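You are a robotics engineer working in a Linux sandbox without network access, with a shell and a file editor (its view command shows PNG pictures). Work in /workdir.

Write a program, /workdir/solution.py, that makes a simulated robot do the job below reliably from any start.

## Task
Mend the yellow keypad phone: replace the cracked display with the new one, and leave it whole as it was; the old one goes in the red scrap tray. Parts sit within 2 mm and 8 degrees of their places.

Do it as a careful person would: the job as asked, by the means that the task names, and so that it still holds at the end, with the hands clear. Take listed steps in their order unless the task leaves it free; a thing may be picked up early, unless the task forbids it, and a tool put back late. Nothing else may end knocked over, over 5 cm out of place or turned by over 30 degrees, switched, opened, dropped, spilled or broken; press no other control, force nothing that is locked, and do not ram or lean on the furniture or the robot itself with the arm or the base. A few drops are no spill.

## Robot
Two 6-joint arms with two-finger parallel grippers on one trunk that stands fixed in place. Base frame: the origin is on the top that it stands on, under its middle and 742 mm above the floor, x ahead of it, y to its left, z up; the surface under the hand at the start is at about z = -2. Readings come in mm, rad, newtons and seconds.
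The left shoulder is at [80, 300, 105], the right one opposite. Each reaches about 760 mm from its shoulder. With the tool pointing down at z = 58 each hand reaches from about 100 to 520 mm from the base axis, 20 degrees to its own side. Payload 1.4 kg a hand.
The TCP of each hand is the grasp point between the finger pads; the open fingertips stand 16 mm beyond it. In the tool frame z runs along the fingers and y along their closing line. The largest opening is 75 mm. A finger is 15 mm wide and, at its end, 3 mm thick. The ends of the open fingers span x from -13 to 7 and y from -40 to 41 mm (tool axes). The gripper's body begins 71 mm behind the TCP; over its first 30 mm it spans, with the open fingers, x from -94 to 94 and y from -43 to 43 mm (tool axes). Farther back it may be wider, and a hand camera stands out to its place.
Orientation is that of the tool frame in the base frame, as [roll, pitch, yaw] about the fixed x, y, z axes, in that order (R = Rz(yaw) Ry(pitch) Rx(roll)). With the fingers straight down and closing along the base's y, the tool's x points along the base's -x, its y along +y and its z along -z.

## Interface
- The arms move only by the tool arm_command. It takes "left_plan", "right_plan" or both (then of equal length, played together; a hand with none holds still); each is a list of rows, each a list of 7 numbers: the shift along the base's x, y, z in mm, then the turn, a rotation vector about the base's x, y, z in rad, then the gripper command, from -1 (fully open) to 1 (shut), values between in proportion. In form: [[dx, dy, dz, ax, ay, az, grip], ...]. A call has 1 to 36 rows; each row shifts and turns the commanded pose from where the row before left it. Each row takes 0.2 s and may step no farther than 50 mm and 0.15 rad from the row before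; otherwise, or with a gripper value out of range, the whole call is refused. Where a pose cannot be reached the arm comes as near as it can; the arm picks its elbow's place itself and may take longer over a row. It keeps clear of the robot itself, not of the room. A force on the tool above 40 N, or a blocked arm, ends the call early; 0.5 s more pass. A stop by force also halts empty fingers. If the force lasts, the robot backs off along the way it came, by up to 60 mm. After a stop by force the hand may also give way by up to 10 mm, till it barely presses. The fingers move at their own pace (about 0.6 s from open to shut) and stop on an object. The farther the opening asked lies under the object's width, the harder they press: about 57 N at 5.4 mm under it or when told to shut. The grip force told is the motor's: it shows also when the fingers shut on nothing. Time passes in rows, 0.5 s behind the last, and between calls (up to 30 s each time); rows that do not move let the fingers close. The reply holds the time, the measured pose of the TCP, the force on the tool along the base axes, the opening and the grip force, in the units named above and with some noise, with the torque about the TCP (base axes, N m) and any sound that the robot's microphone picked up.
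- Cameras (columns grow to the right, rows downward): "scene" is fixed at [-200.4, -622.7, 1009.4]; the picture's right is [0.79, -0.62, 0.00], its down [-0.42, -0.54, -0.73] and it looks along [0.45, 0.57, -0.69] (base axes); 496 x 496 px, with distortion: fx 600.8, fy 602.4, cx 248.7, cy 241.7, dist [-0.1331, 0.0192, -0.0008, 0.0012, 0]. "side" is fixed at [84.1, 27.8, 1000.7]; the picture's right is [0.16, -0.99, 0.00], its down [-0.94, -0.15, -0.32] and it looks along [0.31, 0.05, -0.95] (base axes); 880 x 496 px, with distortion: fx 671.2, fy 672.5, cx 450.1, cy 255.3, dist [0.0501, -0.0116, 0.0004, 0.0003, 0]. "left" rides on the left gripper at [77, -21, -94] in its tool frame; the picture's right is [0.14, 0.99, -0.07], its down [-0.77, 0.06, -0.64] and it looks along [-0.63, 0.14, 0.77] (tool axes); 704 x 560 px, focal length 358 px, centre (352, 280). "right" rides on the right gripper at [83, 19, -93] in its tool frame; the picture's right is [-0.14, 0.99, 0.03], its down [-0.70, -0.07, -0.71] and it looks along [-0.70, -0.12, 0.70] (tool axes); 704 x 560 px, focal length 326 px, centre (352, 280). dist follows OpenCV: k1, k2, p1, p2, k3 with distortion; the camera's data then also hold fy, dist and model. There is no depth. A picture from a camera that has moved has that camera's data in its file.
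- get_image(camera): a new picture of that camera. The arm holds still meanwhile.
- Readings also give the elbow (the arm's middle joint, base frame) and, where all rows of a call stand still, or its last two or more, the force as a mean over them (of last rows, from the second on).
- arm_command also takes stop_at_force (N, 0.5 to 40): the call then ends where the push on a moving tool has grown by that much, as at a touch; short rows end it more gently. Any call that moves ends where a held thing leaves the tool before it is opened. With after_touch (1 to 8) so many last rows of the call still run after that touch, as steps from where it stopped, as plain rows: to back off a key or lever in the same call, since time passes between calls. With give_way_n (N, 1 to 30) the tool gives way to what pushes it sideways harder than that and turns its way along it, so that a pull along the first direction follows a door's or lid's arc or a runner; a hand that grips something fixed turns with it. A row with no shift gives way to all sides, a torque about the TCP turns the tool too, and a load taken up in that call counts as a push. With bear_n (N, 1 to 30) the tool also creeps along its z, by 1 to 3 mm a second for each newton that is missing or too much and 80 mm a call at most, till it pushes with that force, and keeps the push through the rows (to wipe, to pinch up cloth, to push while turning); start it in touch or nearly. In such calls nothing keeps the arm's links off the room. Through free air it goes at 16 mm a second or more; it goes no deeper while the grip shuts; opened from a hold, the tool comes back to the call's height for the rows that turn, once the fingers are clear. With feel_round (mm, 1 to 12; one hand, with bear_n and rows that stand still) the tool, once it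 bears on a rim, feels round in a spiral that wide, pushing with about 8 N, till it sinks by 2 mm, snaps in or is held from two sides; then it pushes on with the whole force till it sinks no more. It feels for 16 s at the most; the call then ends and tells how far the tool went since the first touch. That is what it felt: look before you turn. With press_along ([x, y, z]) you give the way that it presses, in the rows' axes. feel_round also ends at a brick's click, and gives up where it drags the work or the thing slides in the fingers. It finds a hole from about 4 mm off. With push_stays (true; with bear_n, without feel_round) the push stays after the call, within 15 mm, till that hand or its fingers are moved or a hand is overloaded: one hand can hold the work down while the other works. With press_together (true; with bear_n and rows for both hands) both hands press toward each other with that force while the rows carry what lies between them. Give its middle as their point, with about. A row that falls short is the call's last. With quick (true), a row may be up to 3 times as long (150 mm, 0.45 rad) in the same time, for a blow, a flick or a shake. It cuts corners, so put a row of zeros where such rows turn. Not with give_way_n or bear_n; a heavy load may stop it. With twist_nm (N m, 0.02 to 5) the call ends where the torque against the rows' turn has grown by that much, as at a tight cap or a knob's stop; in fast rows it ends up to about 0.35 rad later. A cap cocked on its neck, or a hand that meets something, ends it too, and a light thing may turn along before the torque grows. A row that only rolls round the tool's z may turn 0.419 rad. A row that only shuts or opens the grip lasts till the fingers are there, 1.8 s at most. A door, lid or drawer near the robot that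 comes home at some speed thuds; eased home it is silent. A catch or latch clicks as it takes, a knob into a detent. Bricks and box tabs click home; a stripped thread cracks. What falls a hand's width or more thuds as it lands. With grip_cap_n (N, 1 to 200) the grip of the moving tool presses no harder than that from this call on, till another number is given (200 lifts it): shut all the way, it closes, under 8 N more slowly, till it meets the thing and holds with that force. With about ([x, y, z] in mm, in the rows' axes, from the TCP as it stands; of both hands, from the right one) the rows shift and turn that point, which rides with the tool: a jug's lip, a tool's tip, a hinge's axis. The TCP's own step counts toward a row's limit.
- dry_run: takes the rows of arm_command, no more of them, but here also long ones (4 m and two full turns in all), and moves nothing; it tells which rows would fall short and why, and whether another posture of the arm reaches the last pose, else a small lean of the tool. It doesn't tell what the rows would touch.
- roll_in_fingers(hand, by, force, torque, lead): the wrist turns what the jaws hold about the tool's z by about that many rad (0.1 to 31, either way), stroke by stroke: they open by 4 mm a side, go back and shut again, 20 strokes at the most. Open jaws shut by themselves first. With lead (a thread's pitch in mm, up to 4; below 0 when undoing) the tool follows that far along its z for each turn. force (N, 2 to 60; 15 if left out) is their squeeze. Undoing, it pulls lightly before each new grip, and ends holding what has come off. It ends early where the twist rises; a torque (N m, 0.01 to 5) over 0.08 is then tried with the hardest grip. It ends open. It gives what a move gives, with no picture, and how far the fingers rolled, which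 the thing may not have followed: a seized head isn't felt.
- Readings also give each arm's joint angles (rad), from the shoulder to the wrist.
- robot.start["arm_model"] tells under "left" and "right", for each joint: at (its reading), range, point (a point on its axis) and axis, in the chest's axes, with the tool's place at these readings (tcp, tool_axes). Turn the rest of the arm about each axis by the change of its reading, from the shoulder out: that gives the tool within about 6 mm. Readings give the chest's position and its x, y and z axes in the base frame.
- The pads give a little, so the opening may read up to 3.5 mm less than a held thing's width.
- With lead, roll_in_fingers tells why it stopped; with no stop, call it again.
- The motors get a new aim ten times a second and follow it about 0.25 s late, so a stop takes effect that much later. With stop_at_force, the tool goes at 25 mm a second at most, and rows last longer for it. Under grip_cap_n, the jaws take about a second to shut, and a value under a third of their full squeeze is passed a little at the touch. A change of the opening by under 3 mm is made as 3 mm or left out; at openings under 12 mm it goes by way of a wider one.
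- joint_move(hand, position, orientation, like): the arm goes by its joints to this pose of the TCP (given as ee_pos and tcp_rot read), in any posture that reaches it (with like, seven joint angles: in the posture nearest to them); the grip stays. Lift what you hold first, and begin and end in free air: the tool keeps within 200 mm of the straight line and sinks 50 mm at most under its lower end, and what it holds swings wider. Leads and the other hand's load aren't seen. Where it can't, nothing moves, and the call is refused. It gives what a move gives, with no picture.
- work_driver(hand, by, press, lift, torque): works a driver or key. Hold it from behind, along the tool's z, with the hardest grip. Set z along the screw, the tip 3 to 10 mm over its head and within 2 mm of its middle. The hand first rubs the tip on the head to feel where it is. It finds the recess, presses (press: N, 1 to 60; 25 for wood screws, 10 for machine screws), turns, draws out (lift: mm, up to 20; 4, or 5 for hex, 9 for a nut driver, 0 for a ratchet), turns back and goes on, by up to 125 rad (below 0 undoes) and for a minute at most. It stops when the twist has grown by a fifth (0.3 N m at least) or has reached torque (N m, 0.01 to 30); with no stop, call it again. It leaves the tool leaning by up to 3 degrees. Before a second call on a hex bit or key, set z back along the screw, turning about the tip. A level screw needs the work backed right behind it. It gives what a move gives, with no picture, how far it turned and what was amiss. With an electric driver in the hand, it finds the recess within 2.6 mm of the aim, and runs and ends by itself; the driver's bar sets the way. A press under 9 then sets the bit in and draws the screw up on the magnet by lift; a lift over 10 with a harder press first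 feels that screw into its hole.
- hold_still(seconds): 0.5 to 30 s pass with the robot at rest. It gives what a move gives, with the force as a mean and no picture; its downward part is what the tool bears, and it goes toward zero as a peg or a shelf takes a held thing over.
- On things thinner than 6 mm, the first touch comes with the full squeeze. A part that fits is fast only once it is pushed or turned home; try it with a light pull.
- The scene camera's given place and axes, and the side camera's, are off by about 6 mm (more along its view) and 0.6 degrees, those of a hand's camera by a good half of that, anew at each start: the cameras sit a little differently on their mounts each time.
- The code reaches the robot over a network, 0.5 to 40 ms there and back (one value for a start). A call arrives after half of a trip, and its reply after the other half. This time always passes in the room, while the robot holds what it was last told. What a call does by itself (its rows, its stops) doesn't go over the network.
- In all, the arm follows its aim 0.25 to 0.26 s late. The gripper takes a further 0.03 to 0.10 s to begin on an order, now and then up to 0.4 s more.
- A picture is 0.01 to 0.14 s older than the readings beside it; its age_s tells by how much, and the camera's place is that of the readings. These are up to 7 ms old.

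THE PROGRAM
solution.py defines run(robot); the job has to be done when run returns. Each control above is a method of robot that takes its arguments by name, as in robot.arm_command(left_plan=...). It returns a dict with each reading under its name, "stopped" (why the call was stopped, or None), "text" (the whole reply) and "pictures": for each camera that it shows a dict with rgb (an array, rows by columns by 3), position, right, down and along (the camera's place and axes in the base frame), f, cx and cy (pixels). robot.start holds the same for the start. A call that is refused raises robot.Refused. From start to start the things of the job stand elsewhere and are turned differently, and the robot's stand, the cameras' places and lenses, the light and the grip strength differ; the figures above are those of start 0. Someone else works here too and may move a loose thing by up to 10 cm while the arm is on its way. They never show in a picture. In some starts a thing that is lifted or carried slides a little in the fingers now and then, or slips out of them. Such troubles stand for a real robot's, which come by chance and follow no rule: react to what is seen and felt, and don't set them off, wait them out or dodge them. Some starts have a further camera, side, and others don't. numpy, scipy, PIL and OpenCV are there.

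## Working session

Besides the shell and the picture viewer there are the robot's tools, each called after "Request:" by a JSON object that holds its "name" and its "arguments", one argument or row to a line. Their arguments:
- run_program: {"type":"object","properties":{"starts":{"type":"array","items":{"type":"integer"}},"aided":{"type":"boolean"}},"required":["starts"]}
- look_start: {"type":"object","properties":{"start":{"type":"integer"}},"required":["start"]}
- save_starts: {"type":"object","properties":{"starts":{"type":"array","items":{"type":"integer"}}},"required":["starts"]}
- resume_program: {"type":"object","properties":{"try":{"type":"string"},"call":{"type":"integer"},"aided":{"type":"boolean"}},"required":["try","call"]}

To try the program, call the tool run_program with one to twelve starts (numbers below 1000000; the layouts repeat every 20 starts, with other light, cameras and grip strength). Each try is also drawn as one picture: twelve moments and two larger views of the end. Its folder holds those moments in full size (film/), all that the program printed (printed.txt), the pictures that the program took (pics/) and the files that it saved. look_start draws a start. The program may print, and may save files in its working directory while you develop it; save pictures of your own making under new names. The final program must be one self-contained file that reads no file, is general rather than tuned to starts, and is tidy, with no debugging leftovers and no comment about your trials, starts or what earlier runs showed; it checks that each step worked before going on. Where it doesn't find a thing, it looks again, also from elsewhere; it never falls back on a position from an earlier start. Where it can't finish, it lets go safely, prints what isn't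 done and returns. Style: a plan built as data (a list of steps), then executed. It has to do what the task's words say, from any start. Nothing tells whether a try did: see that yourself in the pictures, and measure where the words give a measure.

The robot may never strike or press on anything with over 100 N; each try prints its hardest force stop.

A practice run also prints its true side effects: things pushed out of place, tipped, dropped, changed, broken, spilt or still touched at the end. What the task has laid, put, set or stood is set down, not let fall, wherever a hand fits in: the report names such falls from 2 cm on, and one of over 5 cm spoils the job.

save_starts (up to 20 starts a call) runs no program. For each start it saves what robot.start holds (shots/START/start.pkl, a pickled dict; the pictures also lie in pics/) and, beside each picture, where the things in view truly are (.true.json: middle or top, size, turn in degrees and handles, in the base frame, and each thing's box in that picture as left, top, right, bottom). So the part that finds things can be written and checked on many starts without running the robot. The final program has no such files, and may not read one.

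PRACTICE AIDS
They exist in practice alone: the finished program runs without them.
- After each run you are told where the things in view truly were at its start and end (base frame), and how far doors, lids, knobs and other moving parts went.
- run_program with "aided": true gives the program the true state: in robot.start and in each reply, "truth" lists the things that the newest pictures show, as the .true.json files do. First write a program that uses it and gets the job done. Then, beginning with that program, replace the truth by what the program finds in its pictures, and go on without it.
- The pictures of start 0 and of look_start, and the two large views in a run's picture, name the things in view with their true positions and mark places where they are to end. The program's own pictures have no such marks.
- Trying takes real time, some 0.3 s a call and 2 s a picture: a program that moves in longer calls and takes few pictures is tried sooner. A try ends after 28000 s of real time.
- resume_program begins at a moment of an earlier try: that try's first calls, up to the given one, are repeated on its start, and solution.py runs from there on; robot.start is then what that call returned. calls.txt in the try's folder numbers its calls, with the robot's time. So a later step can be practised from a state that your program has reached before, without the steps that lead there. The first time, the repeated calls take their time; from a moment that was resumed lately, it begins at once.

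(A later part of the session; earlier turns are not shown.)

```bash
cd /workdir && ./build.sh && wc -l solution.py && cat build.sh && ls
```

```text
1781 solution.py
#!/bin/sh
cd /workdir; cat prog/[a-e]_*.py > solution.py
[ "$1" = final ] || cat prog/z_debug.py >> solution.py
python -c "import ast;ast.parse(open('solution.py').read())"
ba.py
build.sh
dev.py
dl.sh
dr.sh
ed.py
exp
exp.sh
fake.py
lg.sh
mont.py
pics
plot.py
prog
prog_v1
prog_v2
prog_v3
prog_v4
prog_v5
prog_v6
prog_v7
pv.py
res.py
runs
shots
sm.sh
solution.py
src
start0
tmp
```

Request:
{"name": "run_program", "arguments": {
  "starts": [123,124,125,126,127,128,129,130,131,132,133,134]
}}

```text
start 123: the program ran to its end; ended at 789 s after 340 calls; force stops 0; side effects: none; picture: runs/083_start123/film.png
truly, at the start (base frame, mm): new display middle [428.0, -78.0, 13.0], turned -105.0 degrees; keypad phone front middle [383.0, 86.0, 29.0], turned -96.0 degrees; yellow phone cover middle [383.0, 86.0, 34.0], turned -96.0 degrees; red scrap tray top [488.0, 190.0, 4.0], turned 78.0 degrees; large shield middle [403.0, -291.0, 12.0], turned -96.0 degrees; small shield middle [408.0, -238.0, 12.0], turned -96.0 degrees; front camera middle [459.0, -293.0, 13.0], turned -96.0 degrees; sim reader middle [342.0, -283.0, 13.0], turned -96.0 degrees; phone earpiece middle [454.0, -342.0, 13.0], turned -96.0 degrees; small main board middle [395.0, -366.0, 12.0], turned -96.0 degrees; blue parts mat middle [349.0, -307.0, 5.0], turned -96.0 degrees; headphone jack middle [464.0, -246.0, 13.0], turned -96.0 degrees; memory card reader middle [347.0, -234.0, 13.0], turned -96.0 degrees; rear camera middle [450.0, -390.0, 13.0], turned -96.0 degrees; vibration motor middle [290.0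, -278.0, 13.0], turned -96.0 degrees; small phone frame middle [282.0, -357.0, 13.0], turned -96.0 degrees
truly, at the end (base frame, mm): new display middle [428.0, -78.0, 13.0], turned -105.0 degrees; keypad phone front middle [383.0, 86.0, 29.0], turned -96.0 degrees; yellow phone cover middle [383.0, 86.0, 34.0], turned -96.0 degrees; red scrap tray top [488.0, 190.0, 4.0], turned 78.0 degrees; large shield middle [403.0, -291.0, 12.0], turned -96.0 degrees; small shield middle [408.0, -238.0, 12.0], turned -96.0 degrees; front camera middle [459.0, -293.0, 13.0], turned -96.0 degrees; sim reader middle [342.0, -283.0, 13.0], turned -96.0 degrees; phone earpiece middle [454.0, -342.0, 13.0], turned -96.0 degrees; small main board middle [395.0, -366.0, 12.0], turned -96.0 degrees; blue parts mat middle [349.0, -307.0, 5.0], turned -96.0 degrees; headphone jack middle [464.0, -246.0, 13.0], turned -96.0 degrees; memory card reader middle [347.0, -234.0, 13.0], turned -96.0 degrees; rear camera middle [450.0, -390.0, 13.0], turned -96.0 degrees; vibration motor middle [290.0, -278.0, 13.0], turned -96.0 degrees; grey parts mat middle [334.0, -82.0, 5.0], turned -105.0 degrees
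survey bench: the new display was not found
survey bench: the new display was not found
survey bench: the new display was not found
survey bench: the new display was not found
survey bench: the new display was not found
survey bench: the new display was not found
survey bench: the new display was not found
survey bench: the new display was not found
survey bench: the new display was not found
survey bench: the new display was not found
Not done: survey bench, park cover, park battery, park antenna, park speaker, park cradle, park board, scrap cracked display, lay_in new display, mount board, snap_on cradle, snap_on speaker, snap_on antenna, mount battery, snap_on cover

start 124: the program ran to its end; ended at 1006 s after 522 calls; force stops 0; side effects: none; picture: runs/083_start124/film.png
truly, at the start (base frame, mm): new display middle [439.0, 1.0, 6.0], turned -102.0 degrees; keypad phone front middle [339.0, 134.0, 21.0], turned -93.0 degrees; yellow phone cover middle [339.0, 134.0, 25.0], turned -93.0 degrees; red scrap tray top [410.0, 295.0, -4.0], turned -95.0 degrees; red scrap tray middle [410.0, 295.0, 3.0], turned -95.0 degrees; small main board middle [379.0, -316.0, 4.0], turned -93.0 degrees; phone earpiece middle [439.0, -289.0, 4.0], turned -93.0 degrees; large shield middle [382.0, -242.0, 4.0], turned -93.0 degrees; rear camera middle [437.0, -338.0, 5.0], turned -93.0 degrees; front camera middle [441.0, -240.0, 4.0], turned -93.0 degrees; blue parts mat middle [327.0, -261.0, -3.0], turned -93.0 degrees; sim reader middle [318.0, -237.0, 4.0], turned -93.0 degrees; small shield middle [384.0, -189.0, 4.0], turned -93.0 degrees; headphone jack middle [443.0, -194.0, 4.0], turned -93.0 degrees; memory card reader middle [320.0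, -188.0, 4.0], turned -93.0 degrees; small phone frame middle [261.0, -313.0, 4.0], turned -93.0 degrees
truly, at the end (base frame, mm): new display middle [360.0, 133.0, 20.0], turned -93.0 degrees; keypad phone front middle [339.0, 134.0, 21.0], turned -93.0 degrees; yellow phone cover middle [339.0, 134.0, 25.0], turned -92.0 degrees; cracked display middle [413.0, 298.0, -2.0], turned -92.0 degrees; red scrap tray top [410.0, 295.0, -4.0], turned -95.0 degrees; small main board middle [379.0, -316.0, 4.0], turned -93.0 degrees; phone earpiece middle [439.0, -289.0, 4.0], turned -93.0 degrees; large shield middle [382.0, -242.0, 4.0], turned -93.0 degrees; rear camera middle [437.0, -338.0, 5.0], turned -93.0 degrees; front camera middle [441.0, -240.0, 4.0], turned -93.0 degrees; blue parts mat middle [327.0, -261.0, -3.0], turned -93.0 degrees; sim reader middle [318.0, -237.0, 4.0], turned -93.0 degrees; small shield middle [384.0, -189.0, 4.0], turned -93.0 degrees; headphone jack middle [443.0, -194.0, 4.0], turned -93.0 degrees; memory card reader middle [320.0, -188.0, 4.0], turned -93.0 degrees; small phone frame middle [261.0, -313.0, 4.0], turned -93.0 degrees
The phone is mended and the cracked display lies in the tray.

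start 125: the program ran to its end; ended at 909 s after 483 calls; force stops 0; side effects: none; picture: runs/083_start125/film.png
truly, at the start (base frame, mm): new display middle [426.0, 53.0, 8.0], turned -95.0 degrees; keypad phone front middle [356.0, 169.0, 22.0], turned -95.0 degrees; yellow phone cover middle [356.0, 169.0, 26.0], turned -95.0 degrees; red scrap tray top [461.0, 331.0, -2.0], turned -92.0 degrees; rear camera middle [429.0, -297.0, 9.0], turned -95.0 degrees; small main board middle [375.0, -276.0, 7.0], turned -95.0 degrees; phone earpiece middle [433.0, -255.0, 8.0], turned -95.0 degrees; red scrap tray middle [461.0, 331.0, 5.0], turned -92.0 degrees; large shield middle [381.0, -211.0, 8.0], turned -95.0 degrees; front camera middle [436.0, -212.0, 8.0], turned -95.0 degrees; blue parts mat middle [328.0, -225.0, 0.0], turned -95.0 degrees; sim reader middle [321.0, -204.0, 8.0], turned -95.0 degrees; headphone jack middle [440.0, -171.0, 8.0], turned -95.0 degrees; small shield middle [384.0, -165.0, 8.0], turned -95.0 degrees; small phone frame middle [264.0, -269.0, 8.0], turned -95.0 degrees; memory card reader middle [324.0, -162.0, 8.0], turned -95.0 degrees
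truly, at the end (base frame, mm): new display middle [375.0, 167.0, 21.0], turned -95.0 degrees; keypad phone front middle [356.0, 169.0, 22.0], turned -95.0 degrees; yellow phone cover middle [356.0, 169.0, 26.0], turned -95.0 degrees; cracked display middle [460.0, 330.0, 0.0], turned -95.0 degrees; red scrap tray top [461.0, 331.0, -2.0], turned -92.0 degrees; rear camera middle [429.0, -297.0, 9.0], turned -95.0 degrees; small main board middle [375.0, -276.0, 7.0], turned -95.0 degrees; phone earpiece middle [433.0, -255.0, 8.0], turned -95.0 degrees; large shield middle [381.0, -211.0, 8.0], turned -95.0 degrees; front camera middle [436.0, -212.0, 8.0], turned -95.0 degrees; blue parts mat middle [328.0, -225.0, 0.0], turned -95.0 degrees; sim reader middle [321.0, -204.0, 8.0], turned -95.0 degrees; headphone jack middle [440.0, -171.0, 8.0], turned -95.0 degrees; small shield middle [384.0, -165.0, 8.0], turned -95.0 degrees; small phone frame middle [264.0, -269.0, 8.0], turned -95.0 degrees; grey parts mat middle [333.0, 30.0, 0.0], turned -95.0 degrees
The phone is mended and the cracked display lies in the tray.

start 126: the program ran to its end; ended at 1025 s after 518 calls; force stops 0; side effects: none; picture: runs/083_start126/film.png
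truly, at the start (base frame, mm): new display middle [341.0, 32.0, 9.0], turned -82.0 degrees; keypad phone front middle [228.0, 170.0, 25.0], turned -76.0 degrees; yellow phone cover middle [228.0, 170.0, 30.0], turned -76.0 degrees; red scrap tray top [297.0, 329.0, -1.0], turned -81.0 degrees; red scrap tray middle [297.0, 329.0, 5.0], turned -81.0 degrees; small main board middle [390.0, -250.0, 8.0], turned -76.0 degrees; rear camera middle [451.0, -254.0, 9.0], turned -76.0 degrees; phone earpiece middle [440.0, -208.0, 8.0], turned -76.0 degrees; large shield middle [373.0, -181.0, 8.0], turned -76.0 degrees; blue parts mat middle [326.0, -213.0, 1.0], turned -76.0 degrees; small phone frame middle [277.0, -279.0, 9.0], turned -76.0 degrees; leaflet middle [477.0, 281.0, 123.0], turned -79.0 degrees; front camera middle [429.0, -163.0, 9.0], turned -76.0 degrees; sim reader middle [311.0, -193.0, 8.0], turned -76.0 degrees; vibration motor middle [259.0, -206.0, 8.0], turned -76.0 degrees; small shield middle [361.0, -131.0, 8.0], turned -76.0 degrees
truly, at the end (base frame, mm): new display middle [249.0, 175.0, 25.0], turned -77.0 degrees; keypad phone front middle [228.0, 170.0, 25.0], turned -76.0 degrees; yellow phone cover middle [228.0, 170.0, 30.0], turned -76.0 degrees; cracked display middle [299.0, 329.0, 1.0], turned -76.0 degrees; red scrap tray top [297.0, 329.0, -1.0], turned -81.0 degrees; small main board middle [390.0, -250.0, 8.0], turned -76.0 degrees; rear camera middle [451.0, -254.0, 9.0], turned -76.0 degrees; phone earpiece middle [440.0, -208.0, 8.0], turned -76.0 degrees; large shield middle [373.0, -181.0, 8.0], turned -76.0 degrees; blue parts mat middle [326.0, -213.0, 1.0], turned -76.0 degrees; small phone frame middle [277.0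, -279.0, 9.0], turned -76.0 degrees; front camera middle [429.0, -163.0, 9.0], turned -76.0 degrees; sim reader middle [311.0, -193.0, 8.0], turned -76.0 degrees; vibration motor middle [259.0, -206.0, 8.0], turned -76.0 degrees; small shield middle [361.0, -131.0, 8.0], turned -76.0 degrees; headphone jack middle [418.0, -119.0, 8.0], turned -76.0 degrees
The phone is mended and the cracked display lies in the tray.

start 127: the program ran to its end; ended at 1068 s after 534 calls; force stops 0; side effects: none; picture: runs/083_start127/film.png
truly, at the start (base frame, mm): new display middle [450.0, 43.0, 12.0], turned -78.0 degrees; keypad phone front middle [325.0, 141.0, 31.0], turned -82.0 degrees; yellow phone cover middle [325.0, 141.0, 35.0], turned -82.0 degrees; red scrap tray top [381.0, 315.0, 4.0], turned -80.0 degrees; red scrap tray middle [381.0, 315.0, 10.0], turned -80.0 degrees; small main board middle [449.0, -289.0, 12.0], turned -82.0 degrees; blue parts mat middle [384.0, -249.0, 5.0], turned -82.0 degrees; sim reader middle [371.0, -230.0, 12.0], turned -82.0 degrees; small phone frame middle [322.0, -309.0, 12.0], turned -82.0 degrees; large shield middle [440.0, -222.0, 12.0], turned -82.0 degrees; vibration motor middle [312.0, -238.0, 12.0], turned -82.0 degrees; memory card reader middle [364.0, -186.0, 12.0], turned -82.0 degrees; rear camera middle [516.0, -298.0, 13.0], turned -82.0 degrees; phone earpiece middle [509.0, -253.0, 12.0], turned -82.0 degrees; small shield middle [433.0, -174.0, 12.0], turned -82.0 degrees; front camera middle [503.0, -209.0, 13.0], turned -82.0 degrees
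truly, at the end (base frame, mm): new display middle [347.0, 144.0, 30.0], turned -82.0 degrees; keypad phone front middle [325.0, 141.0, 31.0], turned -82.0 degrees; yellow phone cover middle [325.0, 141.0, 35.0], turned -82.0 degrees; cracked display middle [382.0, 318.0, 6.0], turned -83.0 degrees; red scrap tray top [381.0, 315.0, 4.0], turned -80.0 degrees; small main board middle [449.0, -289.0, 12.0], turned -82.0 degrees; blue parts mat middle [384.0, -249.0, 5.0], turned -82.0 degrees; sim reader middle [371.0, -230.0, 12.0], turned -82.0 degrees; small phone frame middle [322.0, -309.0, 12.0], turned -82.0 degrees; large shield middle [440.0, -222.0, 12.0], turned -82.0 degrees; vibration motor middle [312.0, -238.0, 12.0], turned -82.0 degrees; memory card reader middle [364.0, -186.0, 12.0], turned -82.0 degrees; rear camera middle [516.0, -298.0, 13.0], turned -82.0 degrees; phone earpiece middle [509.0, -253.0, 12.0], turned -82.0 degrees; small shield middle [433.0, -174.0, 12.0], turned -82.0 degrees; front camera middle [503.0, -209.0, 13.0], turned -82.0 degrees
The phone is mended and the cracked display lies in the tray.

start 128: the program ran to its end; ended at 1100 s after 550 calls; force stops 0; side effects: none; picture: runs/083_start128/film.png
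truly, at the start (base frame, mm): new display middle [352.0, 80.0, 4.0], turned -83.0 degrees; yellow phone cover middle [236.0, 191.0, 21.0], turned -76.0 degrees; red scrap tray top [287.0, 374.0, -5.0], turned -72.0 degrees; leaflet middle [484.0, 299.0, 118.0], turned -78.0 degrees; small main board middle [405.0, -224.0, 3.0], turned -76.0 degrees; rear camera middle [471.0, -226.0, 4.0], turned -76.0 degrees; small phone frame middle [281.0, -257.0, 3.0], turned -76.0 degrees; phone earpiece middle [461.0, -182.0, 3.0], turned -76.0 degrees; blue parts mat middle [336.0, -191.0, -4.0], turned -76.0 degrees; large shield middle [389.0, -158.0, 3.0], turned -76.0 degrees; sim reader middle [321.0, -173.0, 3.0], turned -76.0 degrees; front camera middle [450.0, -139.0, 3.0], turned -76.0 degrees; vibration motor middle [264.0, -188.0, 3.0], turned -76.0 degrees; small shield middle [377.0, -111.0, 3.0], turned -76.0 degrees; memory card reader middle [310.0, -130.0, 3.0], turned -76.0 degrees; red scrap tray middle [287.0, 374.0, 1.0], turned -72.0 degrees
truly, at the end (base frame, mm): new display middle [255.0, 195.0, 17.0], turned -76.0 degrees; keypad phone front middle [236.0, 191.0, 17.0], turned -76.0 degrees; yellow phone cover middle [236.0, 191.0, 21.0], turned -76.0 degrees; cracked display middle [292.0, 374.0, -4.0], turned -67.0 degrees; red scrap tray top [287.0, 374.0, -5.0], turned -72.0 degrees; small main board middle [405.0, -224.0, 3.0], turned -76.0 degrees; rear camera middle [471.0, -226.0, 4.0], turned -76.0 degrees; small phone frame middle [281.0, -257.0, 3.0], turned -76.0 degrees; phone earpiece middle [461.0, -182.0, 3.0], turned -76.0 degrees; blue parts mat middle [336.0, -191.0, -4.0], turned -76.0 degrees; grey parts mat middle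 [267.0, 42.0, -4.0], turned -83.0 degrees; large shield middle [389.0, -158.0, 3.0], turned -76.0 degrees; sim reader middle [321.0, -173.0, 3.0], turned -76.0 degrees; front camera middle [450.0, -139.0, 3.0], turned -76.0 degrees; vibration motor middle [264.0, -188.0, 3.0], turned -76.0 degrees; small shield middle [377.0, -111.0, 3.0], turned -76.0 degrees
The phone is mended and the cracked display lies in the tray.

start 129: the program ran to its end; ended at 1144 s after 592 calls; force stops 0; side effects: none; picture: runs/083_start129/film.png
truly, at the start (base frame, mm): new display middle [341.0, 113.0, 10.0], turned -79.0 degrees; keypad phone front middle [227.0, 232.0, 27.0], turned -76.0 degrees; yellow phone cover middle [227.0, 232.0, 31.0], turned -76.0 degrees; red scrap tray top [275.0, 414.0, 1.0], turned -74.0 degrees; leaflet middle [503.0, 254.0, 123.0], turned -78.0 degrees; small main board middle [393.0, -188.0, 10.0], turned -76.0 degrees; rear camera middle [451.0, -193.0, 11.0], turned -76.0 degrees; small phone frame middle [285.0, -218.0, 10.0], turned -76.0 degrees; phone earpiece middle [439.0, -146.0, 10.0], turned -76.0 degrees; blue parts mat middle [330.0, -149.0, 3.0], turned -76.0 degrees; large shield middle [374.0, -116.0, 10.0], turned -76.0 degrees; sim reader middle [315.0, -129.0, 10.0], turned -76.0 degrees; front camera middle [427.0, -98.0, 10.0], turned -76.0 degrees; vibration motor middle [266.0, -142.0, 10.0], turned -76.0 degrees; grey parts mat middle [254.0, 66.0, 3.0], turned -79.0 degrees; leaflet middle [649.0, -288.0, 123.0], turned -75.0 degrees
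truly, at the end (base frame, mm): new display middle [248.0, 237.0, 26.0], turned -76.0 degrees; keypad phone front middle [227.0, 232.0, 27.0], turned -76.0 degrees; yellow phone cover middle [227.0, 232.0, 31.0], turned -76.0 degrees; cracked display middle [281.0, 415.0, 3.0], turned -76.0 degrees; red scrap tray top [275.0, 414.0, 1.0], turned -74.0 degrees; small main board middle [393.0, -188.0, 10.0], turned -76.0 degrees; rear camera middle [451.0, -193.0, 11.0], turned -76.0 degrees; grey parts mat middle [254.0, 66.0, 3.0], turned -79.0 degrees; small phone frame middle [285.0, -218.0, 10.0], turned -76.0 degrees; phone earpiece middle [439.0, -146.0, 10.0], turned -76.0 degrees; blue parts mat middle [330.0, -149.0, 3.0], turned -76.0 degrees; large shield middle [374.0, -116.0, 10.0], turned -76.0 degrees; sim reader middle [315.0, -129.0, 10.0], turned -76.0 degrees; front camera middle [427.0, -98.0, 10.0], turned -76.0 degrees; vibration motor middle [266.0, -142.0, 10.0], turned -76.0 degrees; leaflet middle [649.0, -288.0, 123.0], turned -75.0 degrees
park board: the arm stopped (stopped in row 4 (left hand): the held thing left the tool; the commanded pose is now the measured one)
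snap_on cover: the cover is not in its seat
snap_on cover: the cover is not in its seat
The phone is mended and the cracked display lies in the tray.

start 130: the program ran to its end; ended at 1070 s after 541 calls; force stops 0; side effects: none; picture: runs/083_start130/film.png
truly, at the start (base frame, mm): new display middle [371.0, -52.0, 12.0], turned -88.0 degrees; yellow phone cover middle [311.0, 95.0, 34.0], turned -91.0 degrees; red scrap tray top [407.0, 255.0, 2.0], turned -97.0 degrees; front camera middle [428.0, -280.0, 13.0], turned -91.0 degrees; large shield middle [365.0, -283.0, 12.0], turned -91.0 degrees; red scrap tray middle [407.0, 255.0, 9.0], turned -97.0 degrees; phone earpiece middle [427.0, -323.0, 12.0], turned -91.0 degrees; headphone jack middle [429.0, -239.0, 13.0], turned -91.0 degrees; small shield middle [366.0, -236.0, 12.0], turned -91.0 degrees; small main board middle [364.0, -348.0, 12.0], turned -91.0 degrees; rear camera middle [426.0, -366.0, 13.0], turned -91.0 degrees; sim reader middle [297.0, -279.0, 12.0], turned -91.0 degrees; blue parts mat middle [307.0, -300.0, 4.0], turned -91.0 degrees; memory card reader middle [298.0, -236.0, 12.0], turned -91.0 degrees; vibration motor middle [239.0, -278.0, 12.0], turned -91.0 degrees; small phone frame middle [237.0, -347.0, 12.0], turned -91.0 degrees
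truly, at the end (base frame, mm): new display middle [333.0, 95.0, 29.0], turned -91.0 degrees; keypad phone front middle [311.0, 95.0, 29.0], turned -91.0 degrees; yellow phone cover middle [311.0, 95.0, 34.0], turned -91.0 degrees; cracked display middle [411.0, 254.0, 4.0], turned -100.0 degrees; red scrap tray top [407.0, 255.0, 2.0], turned -97.0 degrees; front camera middle [428.0, -280.0, 13.0], turned -91.0 degrees; large shield middle [365.0, -283.0, 12.0], turned -91.0 degrees; phone earpiece middle [427.0, -323.0, 12.0], turned -91.0 degrees; headphone jack middle [429.0, -239.0, 13.0], turned -91.0 degrees; small shield middle [366.0, -236.0, 12.0], turned -91.0 degrees; small main board middle [364.0, -348.0, 12.0], turned -91.0 degrees; rear camera middle [426.0, -366.0, 13.0], turned -91.0 degrees; sim reader middle [297.0, -279.0, 12.0], turned -91.0 degrees; blue parts mat middle [307.0, -300.0, 4.0], turned -91.0 degrees; memory card reader middle [298.0, -236.0, 12.0], turned -91.0 degrees; vibration motor middle [239.0, -278.0, 12.0], turned -91.0 degrees
park battery: the arm stopped (stopped in row 13 (left hand): the held thing left the tool; the commanded pose is now the measured one)
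The phone is mended and the cracked display lies in the tray.

start 131: the program ran to its end; ended at 450 s after 235 calls; force stops 0; side effects: none; picture: runs/083_start131/film.png
truly, at the start (base frame, mm): new display middle [460.0, 1.0, 5.0], turned -98.0 degrees; keypad phone front middle [364.0, 123.0, 21.0], turned -95.0 degrees; yellow phone cover middle [364.0, 123.0, 26.0], turned -95.0 degrees; red scrap tray top [441.0, 217.0, -4.0], turned -99.0 degrees; large shield middle [392.0, -255.0, 3.0], turned -95.0 degrees; small main board middle [386.0, -328.0, 3.0], turned -95.0 degrees; phone earpiece middle [451.0, -304.0, 3.0], turned -95.0 degrees; front camera middle [455.0, -256.0, 4.0], turned -95.0 degrees; rear camera middle [447.0, -352.0, 4.0], turned -95.0 degrees; red scrap tray middle [441.0, 217.0, 2.0], turned -99.0 degrees; sim reader middle [324.0, -247.0, 3.0], turned -95.0 degrees; blue parts mat middle [333.0, -271.0, -3.0], turned -95.0 degrees; small shield middle [397.0, -203.0, 3.0], turned -95.0 degrees; headphone jack middle [460.0, -211.0, 4.0], turned -95.0 degrees; memory card reader middle [329.0, -199.0, 3.0], turned -95.0 degrees; vibration motor middle [267.0, -241.0, 4.0], turned -95.0 degrees
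truly, at the end (base frame, mm): new display middle [460.0, 1.0, 5.0], turned -98.0 degrees; long circuit board middle [364.0, 123.0, 23.0], turned -95.0 degrees; blue phone battery middle [232.0, 135.0, -6.0], turned -95.0 degrees; keypad phone front middle [364.0, 123.0, 21.0], turned -95.0 degrees; speaker module middle [208.0, 194.0, -5.0], turned -95.0 degrees; antenna module middle [183.0, 130.0, -5.0], turned -95.0 degrees; battery cradle middle [361.0, 124.0, 26.0], turned -95.0 degrees; yellow phone cover middle [302.0, 227.0, -1.0], turned -95.0 degrees; red scrap tray top [441.0, 217.0, -4.0], turned -99.0 degrees; large shield middle [392.0, -255.0, 3.0], turned -95.0 degrees; small main board middle [386.0, -328.0, 3.0], turned -95.0 degrees; phone earpiece middle [451.0, -304.0, 3.0], turned -95.0 degrees; front camera middle [455.0, -256.0, 4.0], turned -95.0 degrees; rear camera middle [447.0, -352.0, 4.0], turned -95.0 degrees; sim reader middle [324.0, -247.0, 3.0], turned -95.0 degrees; blue parts mat middle [333.0, -271.0, -3.0], turned -95.0 degrees
park speaker: the jig was not recognised
park speaker: the jig was not recognised
park speaker: the jig was not recognised
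park speaker: the jig was not recognised
park speaker: the jig was not recognised
park speaker: the jig was not recognised
park speaker: the jig was not recognised
park speaker: the jig was not recognised
park speaker: the jig was not recognised
park speaker: the jig was not recognised
Not done: park speaker, park cradle, park board, scrap cracked display, lay_in new display, mount board, snap_on cradle, snap_on speaker, snap_on antenna, mount battery, snap_on cover

start 132: the program ran to its end; ended at 1141 s after 558 calls; force stops 0; side effects: none; picture: runs/083_start132/film.png
truly, at the start (base frame, mm): new display middle [448.0, -46.0, 3.0], turned -90.0 degrees; keypad phone front middle [381.0, 110.0, 19.0], turned -95.0 degrees; yellow phone cover middle [381.0, 110.0, 23.0], turned -95.0 degrees; red scrap tray top [489.0, 235.0, -5.0], turned -100.0 degrees; large shield middle [413.0, -268.0, 3.0], turned -95.0 degrees; small main board middle [408.0, -340.0, 3.0], turned -95.0 degrees; sim reader middle [345.0, -260.0, 3.0], turned -95.0 degrees; blue parts mat middle [354.0, -284.0, -4.0], turned -95.0 degrees; phone earpiece middle [473.0, -316.0, 3.0], turned -95.0 degrees; small shield middle [418.0, -217.0, 3.0], turned -95.0 degrees; front camera middle [477.0, -269.0, 3.0], turned -95.0 degrees; memory card reader middle [349.0, -213.0, 3.0], turned -95.0 degrees; rear camera middle [469.0, -363.0, 4.0], turned -95.0 degrees; headphone jack middle [481.0, -224.0, 4.0], turned -95.0 degrees; red scrap tray middle [489.0, 235.0, 1.0], turned -100.0 degrees; vibration motor middle [287.0, -256.0, 3.0], turned -95.0 degrees
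truly, at the end (base frame, mm): new display middle [401.0, 109.0, 18.0], turned -95.0 degrees; keypad phone front middle [381.0, 110.0, 19.0], turned -95.0 degrees; yellow phone cover middle [381.0, 110.0, 23.0], turned -95.0 degrees; cracked display middle [492.0, 233.0, -3.0], turned -104.0 degrees; red scrap tray top [489.0, 235.0, -5.0], turned -100.0 degrees; large shield middle [413.0, -268.0, 3.0], turned -95.0 degrees; small main board middle [408.0, -340.0, 3.0], turned -95.0 degrees; sim reader middle [345.0, -260.0, 3.0], turned -95.0 degrees; blue parts mat middle [354.0, -284.0, -4.0], turned -95.0 degrees; phone earpiece middle [473.0, -316.0, 3.0], turned -95.0 degrees; small shield middle [418.0, -217.0, 3.0], turned -95.0 degrees; front camera middle [477.0, -269.0, 3.0], turned -95.0 degrees; memory card reader middle [349.0, -213.0, 3.0], turned -95.0 degrees; rear camera middle [469.0, -363.0, 4.0], turned -95.0 degrees; headphone jack middle [481.0, -224.0, 4.0], turned -95.0 degrees; vibration motor middle [287.0, -256.0, 3.0], turned -95.0 degrees
The phone is mended and the cracked display lies in the tray.

start 133: the program ran to its end; ended at 1258 s after 617 calls; force stops 1, the hardest at 40 N; side effects: none; picture: runs/083_start133/film.png
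truly, at the start (base frame, mm): new display middle [342.0, 76.0, 10.0], turned -81.0 degrees; keypad phone front middle [310.0, 199.0, 25.0], turned -85.0 degrees; yellow phone cover middle [310.0, 199.0, 30.0], turned -85.0 degrees; red scrap tray top [371.0, 334.0, 2.0], turned -87.0 degrees; small main board middle [411.0, -241.0, 11.0], turned -85.0 degrees; red scrap tray middle [371.0, 334.0, 9.0], turned -87.0 degrees; rear camera middle [473.0, -255.0, 12.0], turned -85.0 degrees; phone earpiece middle [469.0, -207.0, 11.0], turned -85.0 degrees; small phone frame middle [289.0, -254.0, 11.0], turned -85.0 degrees; blue parts mat middle [350.0, -194.0, 4.0], turned -85.0 degrees; large shield middle [404.0, -169.0, 11.0], turned -85.0 degrees; sim reader middle [338.0, -172.0, 11.0], turned -85.0 degrees; front camera middle [465.0, -159.0, 12.0], turned -85.0 degrees; vibration motor middle [282.0, -177.0, 11.0], turned -85.0 degrees; leaflet middle [575.0, 193.0, 124.0], turned -81.0 degrees; small shield middle [400.0, -117.0, 11.0], turned -85.0 degrees
truly, at the end (base frame, mm): new display middle [329.0, 201.0, 25.0], turned -85.0 degrees; keypad phone front middle [310.0, 199.0, 25.0], turned -85.0 degrees; yellow phone cover middle [310.0, 199.0, 30.0], turned -85.0 degrees; cracked display middle [376.0, 337.0, 4.0], turned -85.0 degrees; red scrap tray top [371.0, 334.0, 2.0], turned -87.0 degrees; small main board middle [411.0, -241.0, 11.0], turned -85.0 degrees; rear camera middle [473.0, -255.0, 12.0], turned -85.0 degrees; phone earpiece middle [469.0, -207.0, 11.0], turned -85.0 degrees; small phone frame middle [289.0, -254.0, 11.0], turned -85.0 degrees; blue parts mat middle [350.0, -194.0, 4.0], turned -85.0 degrees; large shield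 middle [404.0, -169.0, 11.0], turned -85.0 degrees; sim reader middle [338.0, -172.0, 11.0], turned -85.0 degrees; front camera middle [465.0, -159.0, 12.0], turned -85.0 degrees; vibration motor middle [282.0, -177.0, 11.0], turned -85.0 degrees; grey parts mat middle [246.0, 29.0, 3.0], turned -81.0 degrees; red scrap tray middle [371.0, 334.0, 9.0], turned -87.0 degrees
park board: the arm stopped (stopped in row 10 (left hand): the held thing left the tool; the commanded pose is now the measured one)
snap_on cradle: the arm stopped (stopped in row 7 (left hand): the force on the tool passed its limit at 40 N (the readings are from after the stop); the commanded pose is now the measured one)
snap_on cradle: something is in the way of the hand
snap_on cradle: something is in the way of the hand
The phone is mended and the cracked display lies in the tray.

start 134: the program ran to its end; ended at 795 s after 341 calls; force stops 0; side effects: none; picture: runs/083_start134/film.png
truly, at the start (base frame, mm): new display middle [423.0, -89.0, 11.0], turned -95.0 degrees; keypad phone front middle [375.0, 73.0, 25.0], turned -96.0 degrees; yellow phone cover middle [375.0, 73.0, 29.0], turned -96.0 degrees; red scrap tray top [490.0, 190.0, 1.0], turned -108.0 degrees; large shield middle [395.0, -306.0, 10.0], turned -96.0 degrees; small shield middle [401.0, -255.0, 10.0], turned -96.0 degrees; front camera middle [458.0, -309.0, 11.0], turned -96.0 degrees; headphone jack middle [463.0, -264.0, 11.0], turned -96.0 degrees; sim reader middle [328.0, -296.0, 10.0], turned -96.0 degrees; memory card reader middle [333.0, -249.0, 10.0], turned -96.0 degrees; phone earpiece middle [453.0, -356.0, 11.0], turned -96.0 degrees; small main board middle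 [388.0, -377.0, 10.0], turned -96.0 degrees; blue parts mat middle [336.0, -320.0, 3.0], turned -96.0 degrees; rear camera middle [448.0, -403.0, 11.0], turned -96.0 degrees; vibration motor middle [271.0, -290.0, 11.0], turned -96.0 degrees; red scrap tray middle [490.0, 190.0, 8.0], turned -108.0 degrees
truly, at the end (base frame, mm): new display middle [423.0, -89.0, 11.0], turned -95.0 degrees; keypad phone front middle [375.0, 73.0, 25.0], turned -96.0 degrees; yellow phone cover middle [375.0, 73.0, 29.0], turned -96.0 degrees; red scrap tray top [490.0, 190.0, 1.0], turned -108.0 degrees; large shield middle [395.0, -306.0, 10.0], turned -96.0 degrees; small shield middle [401.0, -255.0, 10.0], turned -96.0 degrees; front camera middle [458.0, -309.0, 11.0], turned -96.0 degrees; headphone jack middle [463.0, -264.0, 11.0], turned -96.0 degrees; sim reader middle [328.0, -296.0, 10.0], turned -96.0 degrees; memory card reader middle [333.0, -249.0, 10.0], turned -96.0 degrees; phone earpiece middle [453.0, -356.0, 11.0], turned -96.0 degrees; small main board middle [388.0, -377.0, 10.0], turned -96.0 degrees; blue parts mat middle [336.0, -320.0, 3.0], turned -96.0 degrees; rear camera middle [448.0, -403.0, 11.0], turned -96.0 degrees; vibration motor middle [271.0, -290.0, 11.0], turned -96.0 degrees; grey parts mat middle [328.0, -111.0, 3.0], turned -95.0 degrees
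survey bench: the new display was not found
survey bench: the new display was not found
survey bench: the new display was not found
survey bench: the new display was not found
survey bench: the new display was not found
survey bench: the new display was not found
survey bench: the new display was not found
survey bench: the new display was not found
survey bench: the new display was not found
survey bench: the new display was not found
Not done: survey bench, park cover, park battery, park antenna, park speaker, park cradle, park board, scrap cracked display, lay_in new display, mount board, snap_on cradle, snap_on speaker, snap_on antenna, mount battery, snap_on cover
```

```bash
cd /workdir && cat prog/a_head.py prog/b_models.py
```

```text
"""Replace the cracked display of the yellow keypad phone.

The left hand does the whole job under its own camera.  Things are found by
matching simple solid models to the picture, and since the arm's readings are
off by millimetres and degrees, every exact move is corrected by what is seen.

Lengths are in mm, angles in rad, forces in N.  A pose is a 4x4 matrix.  The
"hand" frame lies between the fingertips; it has the base's axes when the
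fingers point straight down.
"""
from collections import namedtuple
from contextlib import suppress
from dataclasses import dataclass, replace
from types import SimpleNamespace

import cv2
import numpy as np
from numpy.linalg import inv, norm
from scipy.spatial.transform import Rotation

# Each step is a method of Job and what it works on.
PLAN = [
    ("calibrate", "camera"),
    ("measure", "phone"),
    ("survey", "bench"),
    ("park", "cover"),
    ("park", "battery"),
    ("park", "antenna"),
    ("park", "speaker"),
    ("park", "cradle"),
    ("park", "board"),
    ("scrap", "cracked display"),
    ("lay_in", "new display"),
    ("mount", "board"),
    ("snap_on", "cradle"),
    ("snap_on", "speaker"),
    ("snap_on", "antenna"),
    ("mount", "battery"),
    ("snap_on", "cover"),
]
ATTEMPTS = 10


class Mishap(Exception):
    """A step did not work out; it may be tried again."""


# ---------------------------------------------------------------- poses

def pose(position=(0, 0, 0), turn=(0, 0, 0)):
    """Pose from a position and a rotation vector or matrix."""
    turn = np.asarray(turn, float)
    result = np.eye(4)
    result[:3, :3] = turn if turn.ndim == 2 else cv2.Rodrigues(turn)[0]
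    result[:3, 3] = position
    return result


def pose_from_axes(position, axes):
    return pose(position, Rotation.from_matrix(np.transpose(axes)).as_matrix())


def apply(frame, points):
    return np.asarray(points, float) @ frame[:3, :3].T + frame[:3, 3]


def difference(to, origin):
    """Shift and rotation vector, in base axes, that lead from origin to `to`."""
    turn = Rotation.from_matrix(to[:3, :3] @ origin[:3, :3].T)
    return np.r_[to[:3, 3] - origin[:3, 3], turn.as_rotvec()]


def offset(frame, origin):
    """Shift and rotation vector of a frame in the axes of origin."""
    return difference(inv(origin) @ frame, np.eye(4))


def shifted(frame, step):
    return pose(frame[:3, 3] + step[:3], (pose(turn=step[3:]) @ frame)[:3, :3])


def raised(frame, height):
    return pose((0, 0, height)) @ frame


def at_height(frame, z):
    return raised(frame, z - frame[2, 3])


def heading(frame):
    return np.arctan2(frame[1, 0], frame[0, 0])


def levelled(frame):
    return pose(frame[:3, 3], (0, 0, heading(frame)))


def reversed_ends(frame):
    return frame @ pose(turn=(0, 0, np.pi))


def tilt(frame):
    return np.arccos(min(frame[2, 2], 1))


def distance(a, b):
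    """Distance between two frames, seen from above."""
    return norm(a[:2, 3] - b[:2, 3])


def grid(centre, half, cell):
    """Level square grid of points; columns run along x and rows along y."""
    steps = np.arange(-int(half / cell), int(half / cell) + 1) * cell
    x, y = np.meshgrid(steps, steps)
    return np.dstack([x, y, 0 * x]) + centre


# ---------------------------------------------------------------- models

# Only the differences between these colours are used, so a cast does no harm.
COLOURS = {
    "ground": (98, 127, 116), "blue": (30, 58, 115), "steel": (150, 155, 155),
    "black": (36, 38, 40), "slate": (62, 64, 70), "grey": (140, 145, 142),
    "white": (185, 190, 188), "yellow": (180, 140, 25), "gold": (135, 110, 50),
    "orange": (160, 95, 30), "red": (138, 40, 30), "green": (45, 135, 80),
    "board": (30, 100, 60), "battery": (58, 87, 143), "finger": (40, 46, 45),
    "rib": (108, 140, 128), "half shade": (90, 117, 107), "shade": (78, 102, 93),
    "plastic": (78, 78, 81),
}

# A convex solid.  Its outline counts by `weight`; higher layers hide lower ones.
Solid = namedtuple("Solid", "corners colour weight layer moves", defaults=(1, 0, False))
LOOSE_LAYER = 10    # loose parts begin here, above all that is seated


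def prism(outline, z0, z1):
    return np.array([(x, y, z) for z in (z0, z1) for x, y in outline], float)


def slab(x0, x1, half_width, z0, z1, radius=0.0, y=0.0):
    """Box with rounded upright edges."""
    side = half_width - radius
    centres = [(x1 - radius, side), (x0 + radius, side),
               (x0 + radius, -side), (x1 - radius, -side)]
    arc = np.linspace(0, np.pi / 2, 6 if radius else 1)
    return prism([(cx + radius * np.cos(a), y + cy + radius * np.sin(a))
                  for k, (cx, cy) in enumerate(centres) for a in arc + k * np.pi / 2], z0, z1)


def disc(x, y, radius, z, thickness=0.0):
    return slab(x - radius, x + radius, radius, z - thickness, z, radius, y)


def layer(number, *solids):
    return [Solid(*solid)._replace(layer=number) for solid in solids]


# The phone's parts as they sit in the jig, at nominal size: the origin is on the
# table under the phone's middle, and x points to the jig's arrow.
JIG = layer(
    0,
    (slab(-79.9, 79.4, 45.3, 0, 10.05, 5.8), "blue"),
    *[(disc(x, y, 3.9, 10.85, 0.8), "steel", 2) for x in (-71, 71.1) for y in (-36.55, 36.55)],
    (prism([(61, 11), (61, -11), (79, 0)], 10, 20), "yellow", 0),
    (slab(43.2, 59.4, 27.8, 10.05, 27.6), "black", 0.5),
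    (slab(-50, 50, 20, 10.05, 27.6), "black", 0),
    (slab(-59.4, -43.2, 27.8, 10.05, 27.6), "black"))
FRONT = layer(
    1,
    (slab(-55, 55, 23.5, 23.6, 26, 8), "black", 0),
    (slab(-43, -5, 18, 28.8, 29.6, 1.5), "white"),
    *[(disc(-37.9 + 7 * i, y, 2, 29.6), "grey", 0.3) for i in range(5) for y in (-11, 0, 11)])
DISPLAY = layer(
    2,
    (slab(-1.05, 42.75, 17.05, 26.35, 30.15, 1), "white"),
    (slab(-1.06, -1.06, 16.5, 26.35, 29.25), "grey", 0.5),
    (slab(34.5, 42.75, 10, 30.15, 30.15), "orange"))
GREEN_DOT = layer(2, (disc(18.5, 0, 5.8, 30.15), "green"))
RED_CROSS = layer(2, *[
    (prism([(5.5, 10.1 * s), (7.2, 12 * s), (31.9, -10.1 * s), (30.2, -12 * s)], 30.15, 30.15),
     "red") for s in (1, -1)])
SCREEN = layer(2, (slab(0, 41.7, 16, 30.15, 30.15), "black"))
BOARD = layer(
    3,
    (slab(-51.5, 51.5, 20.5, 30.4, 31.55, 4.3), "board"),
    (slab(44.2, 49.5, 10, 31.55, 31.55), "white", 2),
    (slab(-8, 16, 9, 31.55, 31.55, y=7), "grey", 2),
    (slab(-24, -4, 6.5, 31.55, 31.55, y=-11), "grey", 2))
CRADLE = layer(
    5,
    (slab(-33.3, 27.3, 20.5, 31.55, 32.7), "plastic"),
    *[(slab(x, x + 2, 6.6, 31.55, 34.8, y=y), "plastic")
      for x in (-33.3, 25.3) for y in (-13.9, 13.9)],
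    *[(slab(x, x + 13.6, 1, 31.55, 34.8, y=y), "plastic")
      for x in (-33.3, 13.7) for y in (-19.5, 19.5)],
    *[(slab(17.9, 22.25, 1.4, 32.8, 32.8, y=y), "gold", 2) for y in (-5, 0, 5)])
BATTERY = layer(
    6,
    (slab(-29.4, 23.4, 16.95, 32.7, 38.1, 1), "battery"),
    *[(slab(17.8, 22.1, 1.5, 38.1, 38.1, y=y), "gold") for y in (-5, 0, 5)])
SPEAKER = layer(
    4,
    (slab(28, 51.2, 20.35, 32.3, 37.85, 3), "black"),
    (disc(38.95, 7, 6.6, 37.85), "steel"),
    (disc(38.95, 7, 4.9, 37.85), "slate"),
    (disc(41.95, -11, 3.1, 37.85), "steel"),
    (disc(41.95, -11, 1.7, 37.85), "black"))
ANTENNA = layer(
    7,
    (slab(-51.6, -34.55, 20.5, 31.55, 37.7, 3.1), "white"),
    (slab(-51.61, -51.61, 17.5, 31.55, 37.6), "grey", 0.5),
    (slab(-48, -46, 16, 37.8, 37.8), "gold"),
    (slab(-48, -39, 1, 37.8, 37.8, y=15), "gold"),
    (slab(-43, -41, 12, 37.8, 37.8, y=-4), "gold"))
COVER = layer(
    8,
    (slab(-55, 55, 23.57, 25.6, 39.8, 8), "yellow"),
    (disc(42.15, -10.95, 3.25, 39.8), "black"))

# The tray and a rib of the parts mat, each about the middle of the face that bears things.
TRAY = layer(0, (slab(-49, 49, 52, -4, 17, 9), "red"))
RIB = layer(
    0,
    (slab(-35, 35, 15, 0, 0, 5), "half shade"),
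    (slab(-32, 32, 12, 0, 0, 3), "shade"),
    (slab(-29, 29, 8.8, 0, 0), "rib"))
RIB_ON_MAT = layer(0, RIB[-1], (slab(-54, 134, 42, -11, -8), "rib"))
MAT_ROUND_RIB = np.array([250, 36])     # how far the mat may extend along and across a rib

# One finger in the hand frame, with its inner face at y = 0, and the gripper above it.
FINGER = np.array([
    (-5.6, 0, 0), (-5.9, 2.7, -0.1), (5.7, 0, 0.2), (12.7, 0, 8.8), (19.1, 0.1, 16.1),
    (-5.9, 0.5, 27.8), (-6, 7.55, 27.3), (-6, 23.7, 65.8), (-6, 3, 72.8), (56.7, 2.65, 58.2)])
FINGER_ROOT = np.vstack([FINGER[7:] - (0, 0, 5), slab(-15, 61, 20, 78, 82, y=17)])
FINGER_END = np.array([(-7, 0, 0), (0, 0, 0), (7, 0, 0), (13, 0, 6), (0, 4, 22)])   # needs room
GRIPPER_BODY = slab(-21, 81, 60, 78, 101)


def hand_model(opening):
    pieces = ((FINGER[:7], 1), (FINGER[4:], 1), (FINGER_ROOT, 0))
    fingers = [((corners + (0, opening / 2, 0)) * (1, side, 1), "finger", weight)
               for side in (-1, 1) for corners, weight in pieces]
    return layer(99, *fingers, (GRIPPER_BODY, "finger", 0))


def placed(solids, frame, moves=False):
    return [s._replace(corners=apply(frame, s.corners), moves=moves) for s in solids]


@dataclass(eq=False)
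class Thing:
    """Something on the bench.  Its pose is that of the model's point `origin`."""
    name: str
    model: list
    origin: tuple = (0, 0, 0)
    rests_at: float = 0.0       # usual height of the origin above the table
    handle: tuple = (0, 0, 0)   # where the fingertips go in a good grip
    leeway: float = 0.0         # by how much that height may be missed
    squeeze: float = 0.0
    pull: float = 0.0           # the most that it takes to open the catch of its seat, if any
    prying: float = 0.0         # torque (N mm) that lifts one side first during that pull
    leverage: float = 0.0       # for that pull it is gripped this much nearer to its end
    entry: float = 0.0          # height above its seat at which it is clear of it
    rib_places: tuple = (0,)    # where along a rib it may be laid
    underside: list = None      # its model upside down, if it may be taken that way
    seated: bool = False
    fallen: bool = False        # it may lie on other things and aslant
    misses: int = 0             # grips that have failed since it was last lifted
    tried: tuple = ()           # places (middle, radius) where it lay or was to go since then
    load: tuple = ()            # parts that have come along with it
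    scale: float = 1.0
    pose: np.ndarray = None

    @property
    def solids(self):
        """The model about its origin."""
        return [s._replace(corners=(s.corners - self.origin) * self.scale,
                           layer=s.layer * (1 if self.seated else LOOSE_LAYER))
                for thing in (self, *self.load) for s in thing.model]

    @property
    def grip(self):
        return pose(np.add(self.handle, (self.seated * self.leverage, 0, 0)) * self.scale)

    @property
    def is_thin(self):
        return self.extent[2] < 2

    @property
    def extent(self):
        """Half length, half width and height."""
        return (np.vstack([s.corners for s in self.model]).max(axis=0) - self.origin) * self.scale

    @property
    def sole(self):
        """Points all over the face that it lies on."""
        return apply(self.pose, grid(0, 1, 0.25).reshape(-1, 3) * (self.extent - 2))


def phone_parts():
    """The inner parts are pried off, because a pull at either end lifts the whole phone."""
    display = dict(origin=(20.85, 0, 26.35), handle=(0, 0, 1.7), leeway=0.8, squeeze=18, entry=4)
    pried = dict(squeeze=45, pull=15, prying=-1700, entry=6, seated=True)
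    module = dict(handle=(0, 0, 2.4), leeway=2, rib_places=(-16, 16), **pried)
    return [
        Thing("cover", COVER, (0, 0, 25.6), handle=(0, 0, 5.5), leeway=3, squeeze=45, pull=38,
              entry=16, rib_places=(-14,), seated=True),
        Thing("battery", BATTERY, (-3, 0, 32.7), handle=(0, 0, 2.3), leeway=1.7, squeeze=25,
              entry=7, rib_places=(-14, 14), seated=True),
        Thing("antenna", ANTENNA, (-43.1, 0, 31.55), **module),
        Thing("speaker", SPEAKER, (39.6, 0, 31.9), **module),
        Thing("cradle", CRADLE, (-3, 0, 31.55), handle=(17, 0, 0.7), leeway=0.8, leverage=5.5,
              rib_places=(-14, 14), **pried),
        Thing("board", BOARD, (0, 0, 30.4), handle=(-2, 0, -1.6), leeway=1.2, squeeze=22, entry=7,
              seated=True),
        Thing("front", FRONT, seated=True),
        Thing("cracked display", DISPLAY + RED_CROSS, underside=DISPLAY[:1] + SCREEN, seated=True,
              **display),
        Thing("new display", DISPLAY + GREEN_DOT, rests_at=11, **display),
    ]
```

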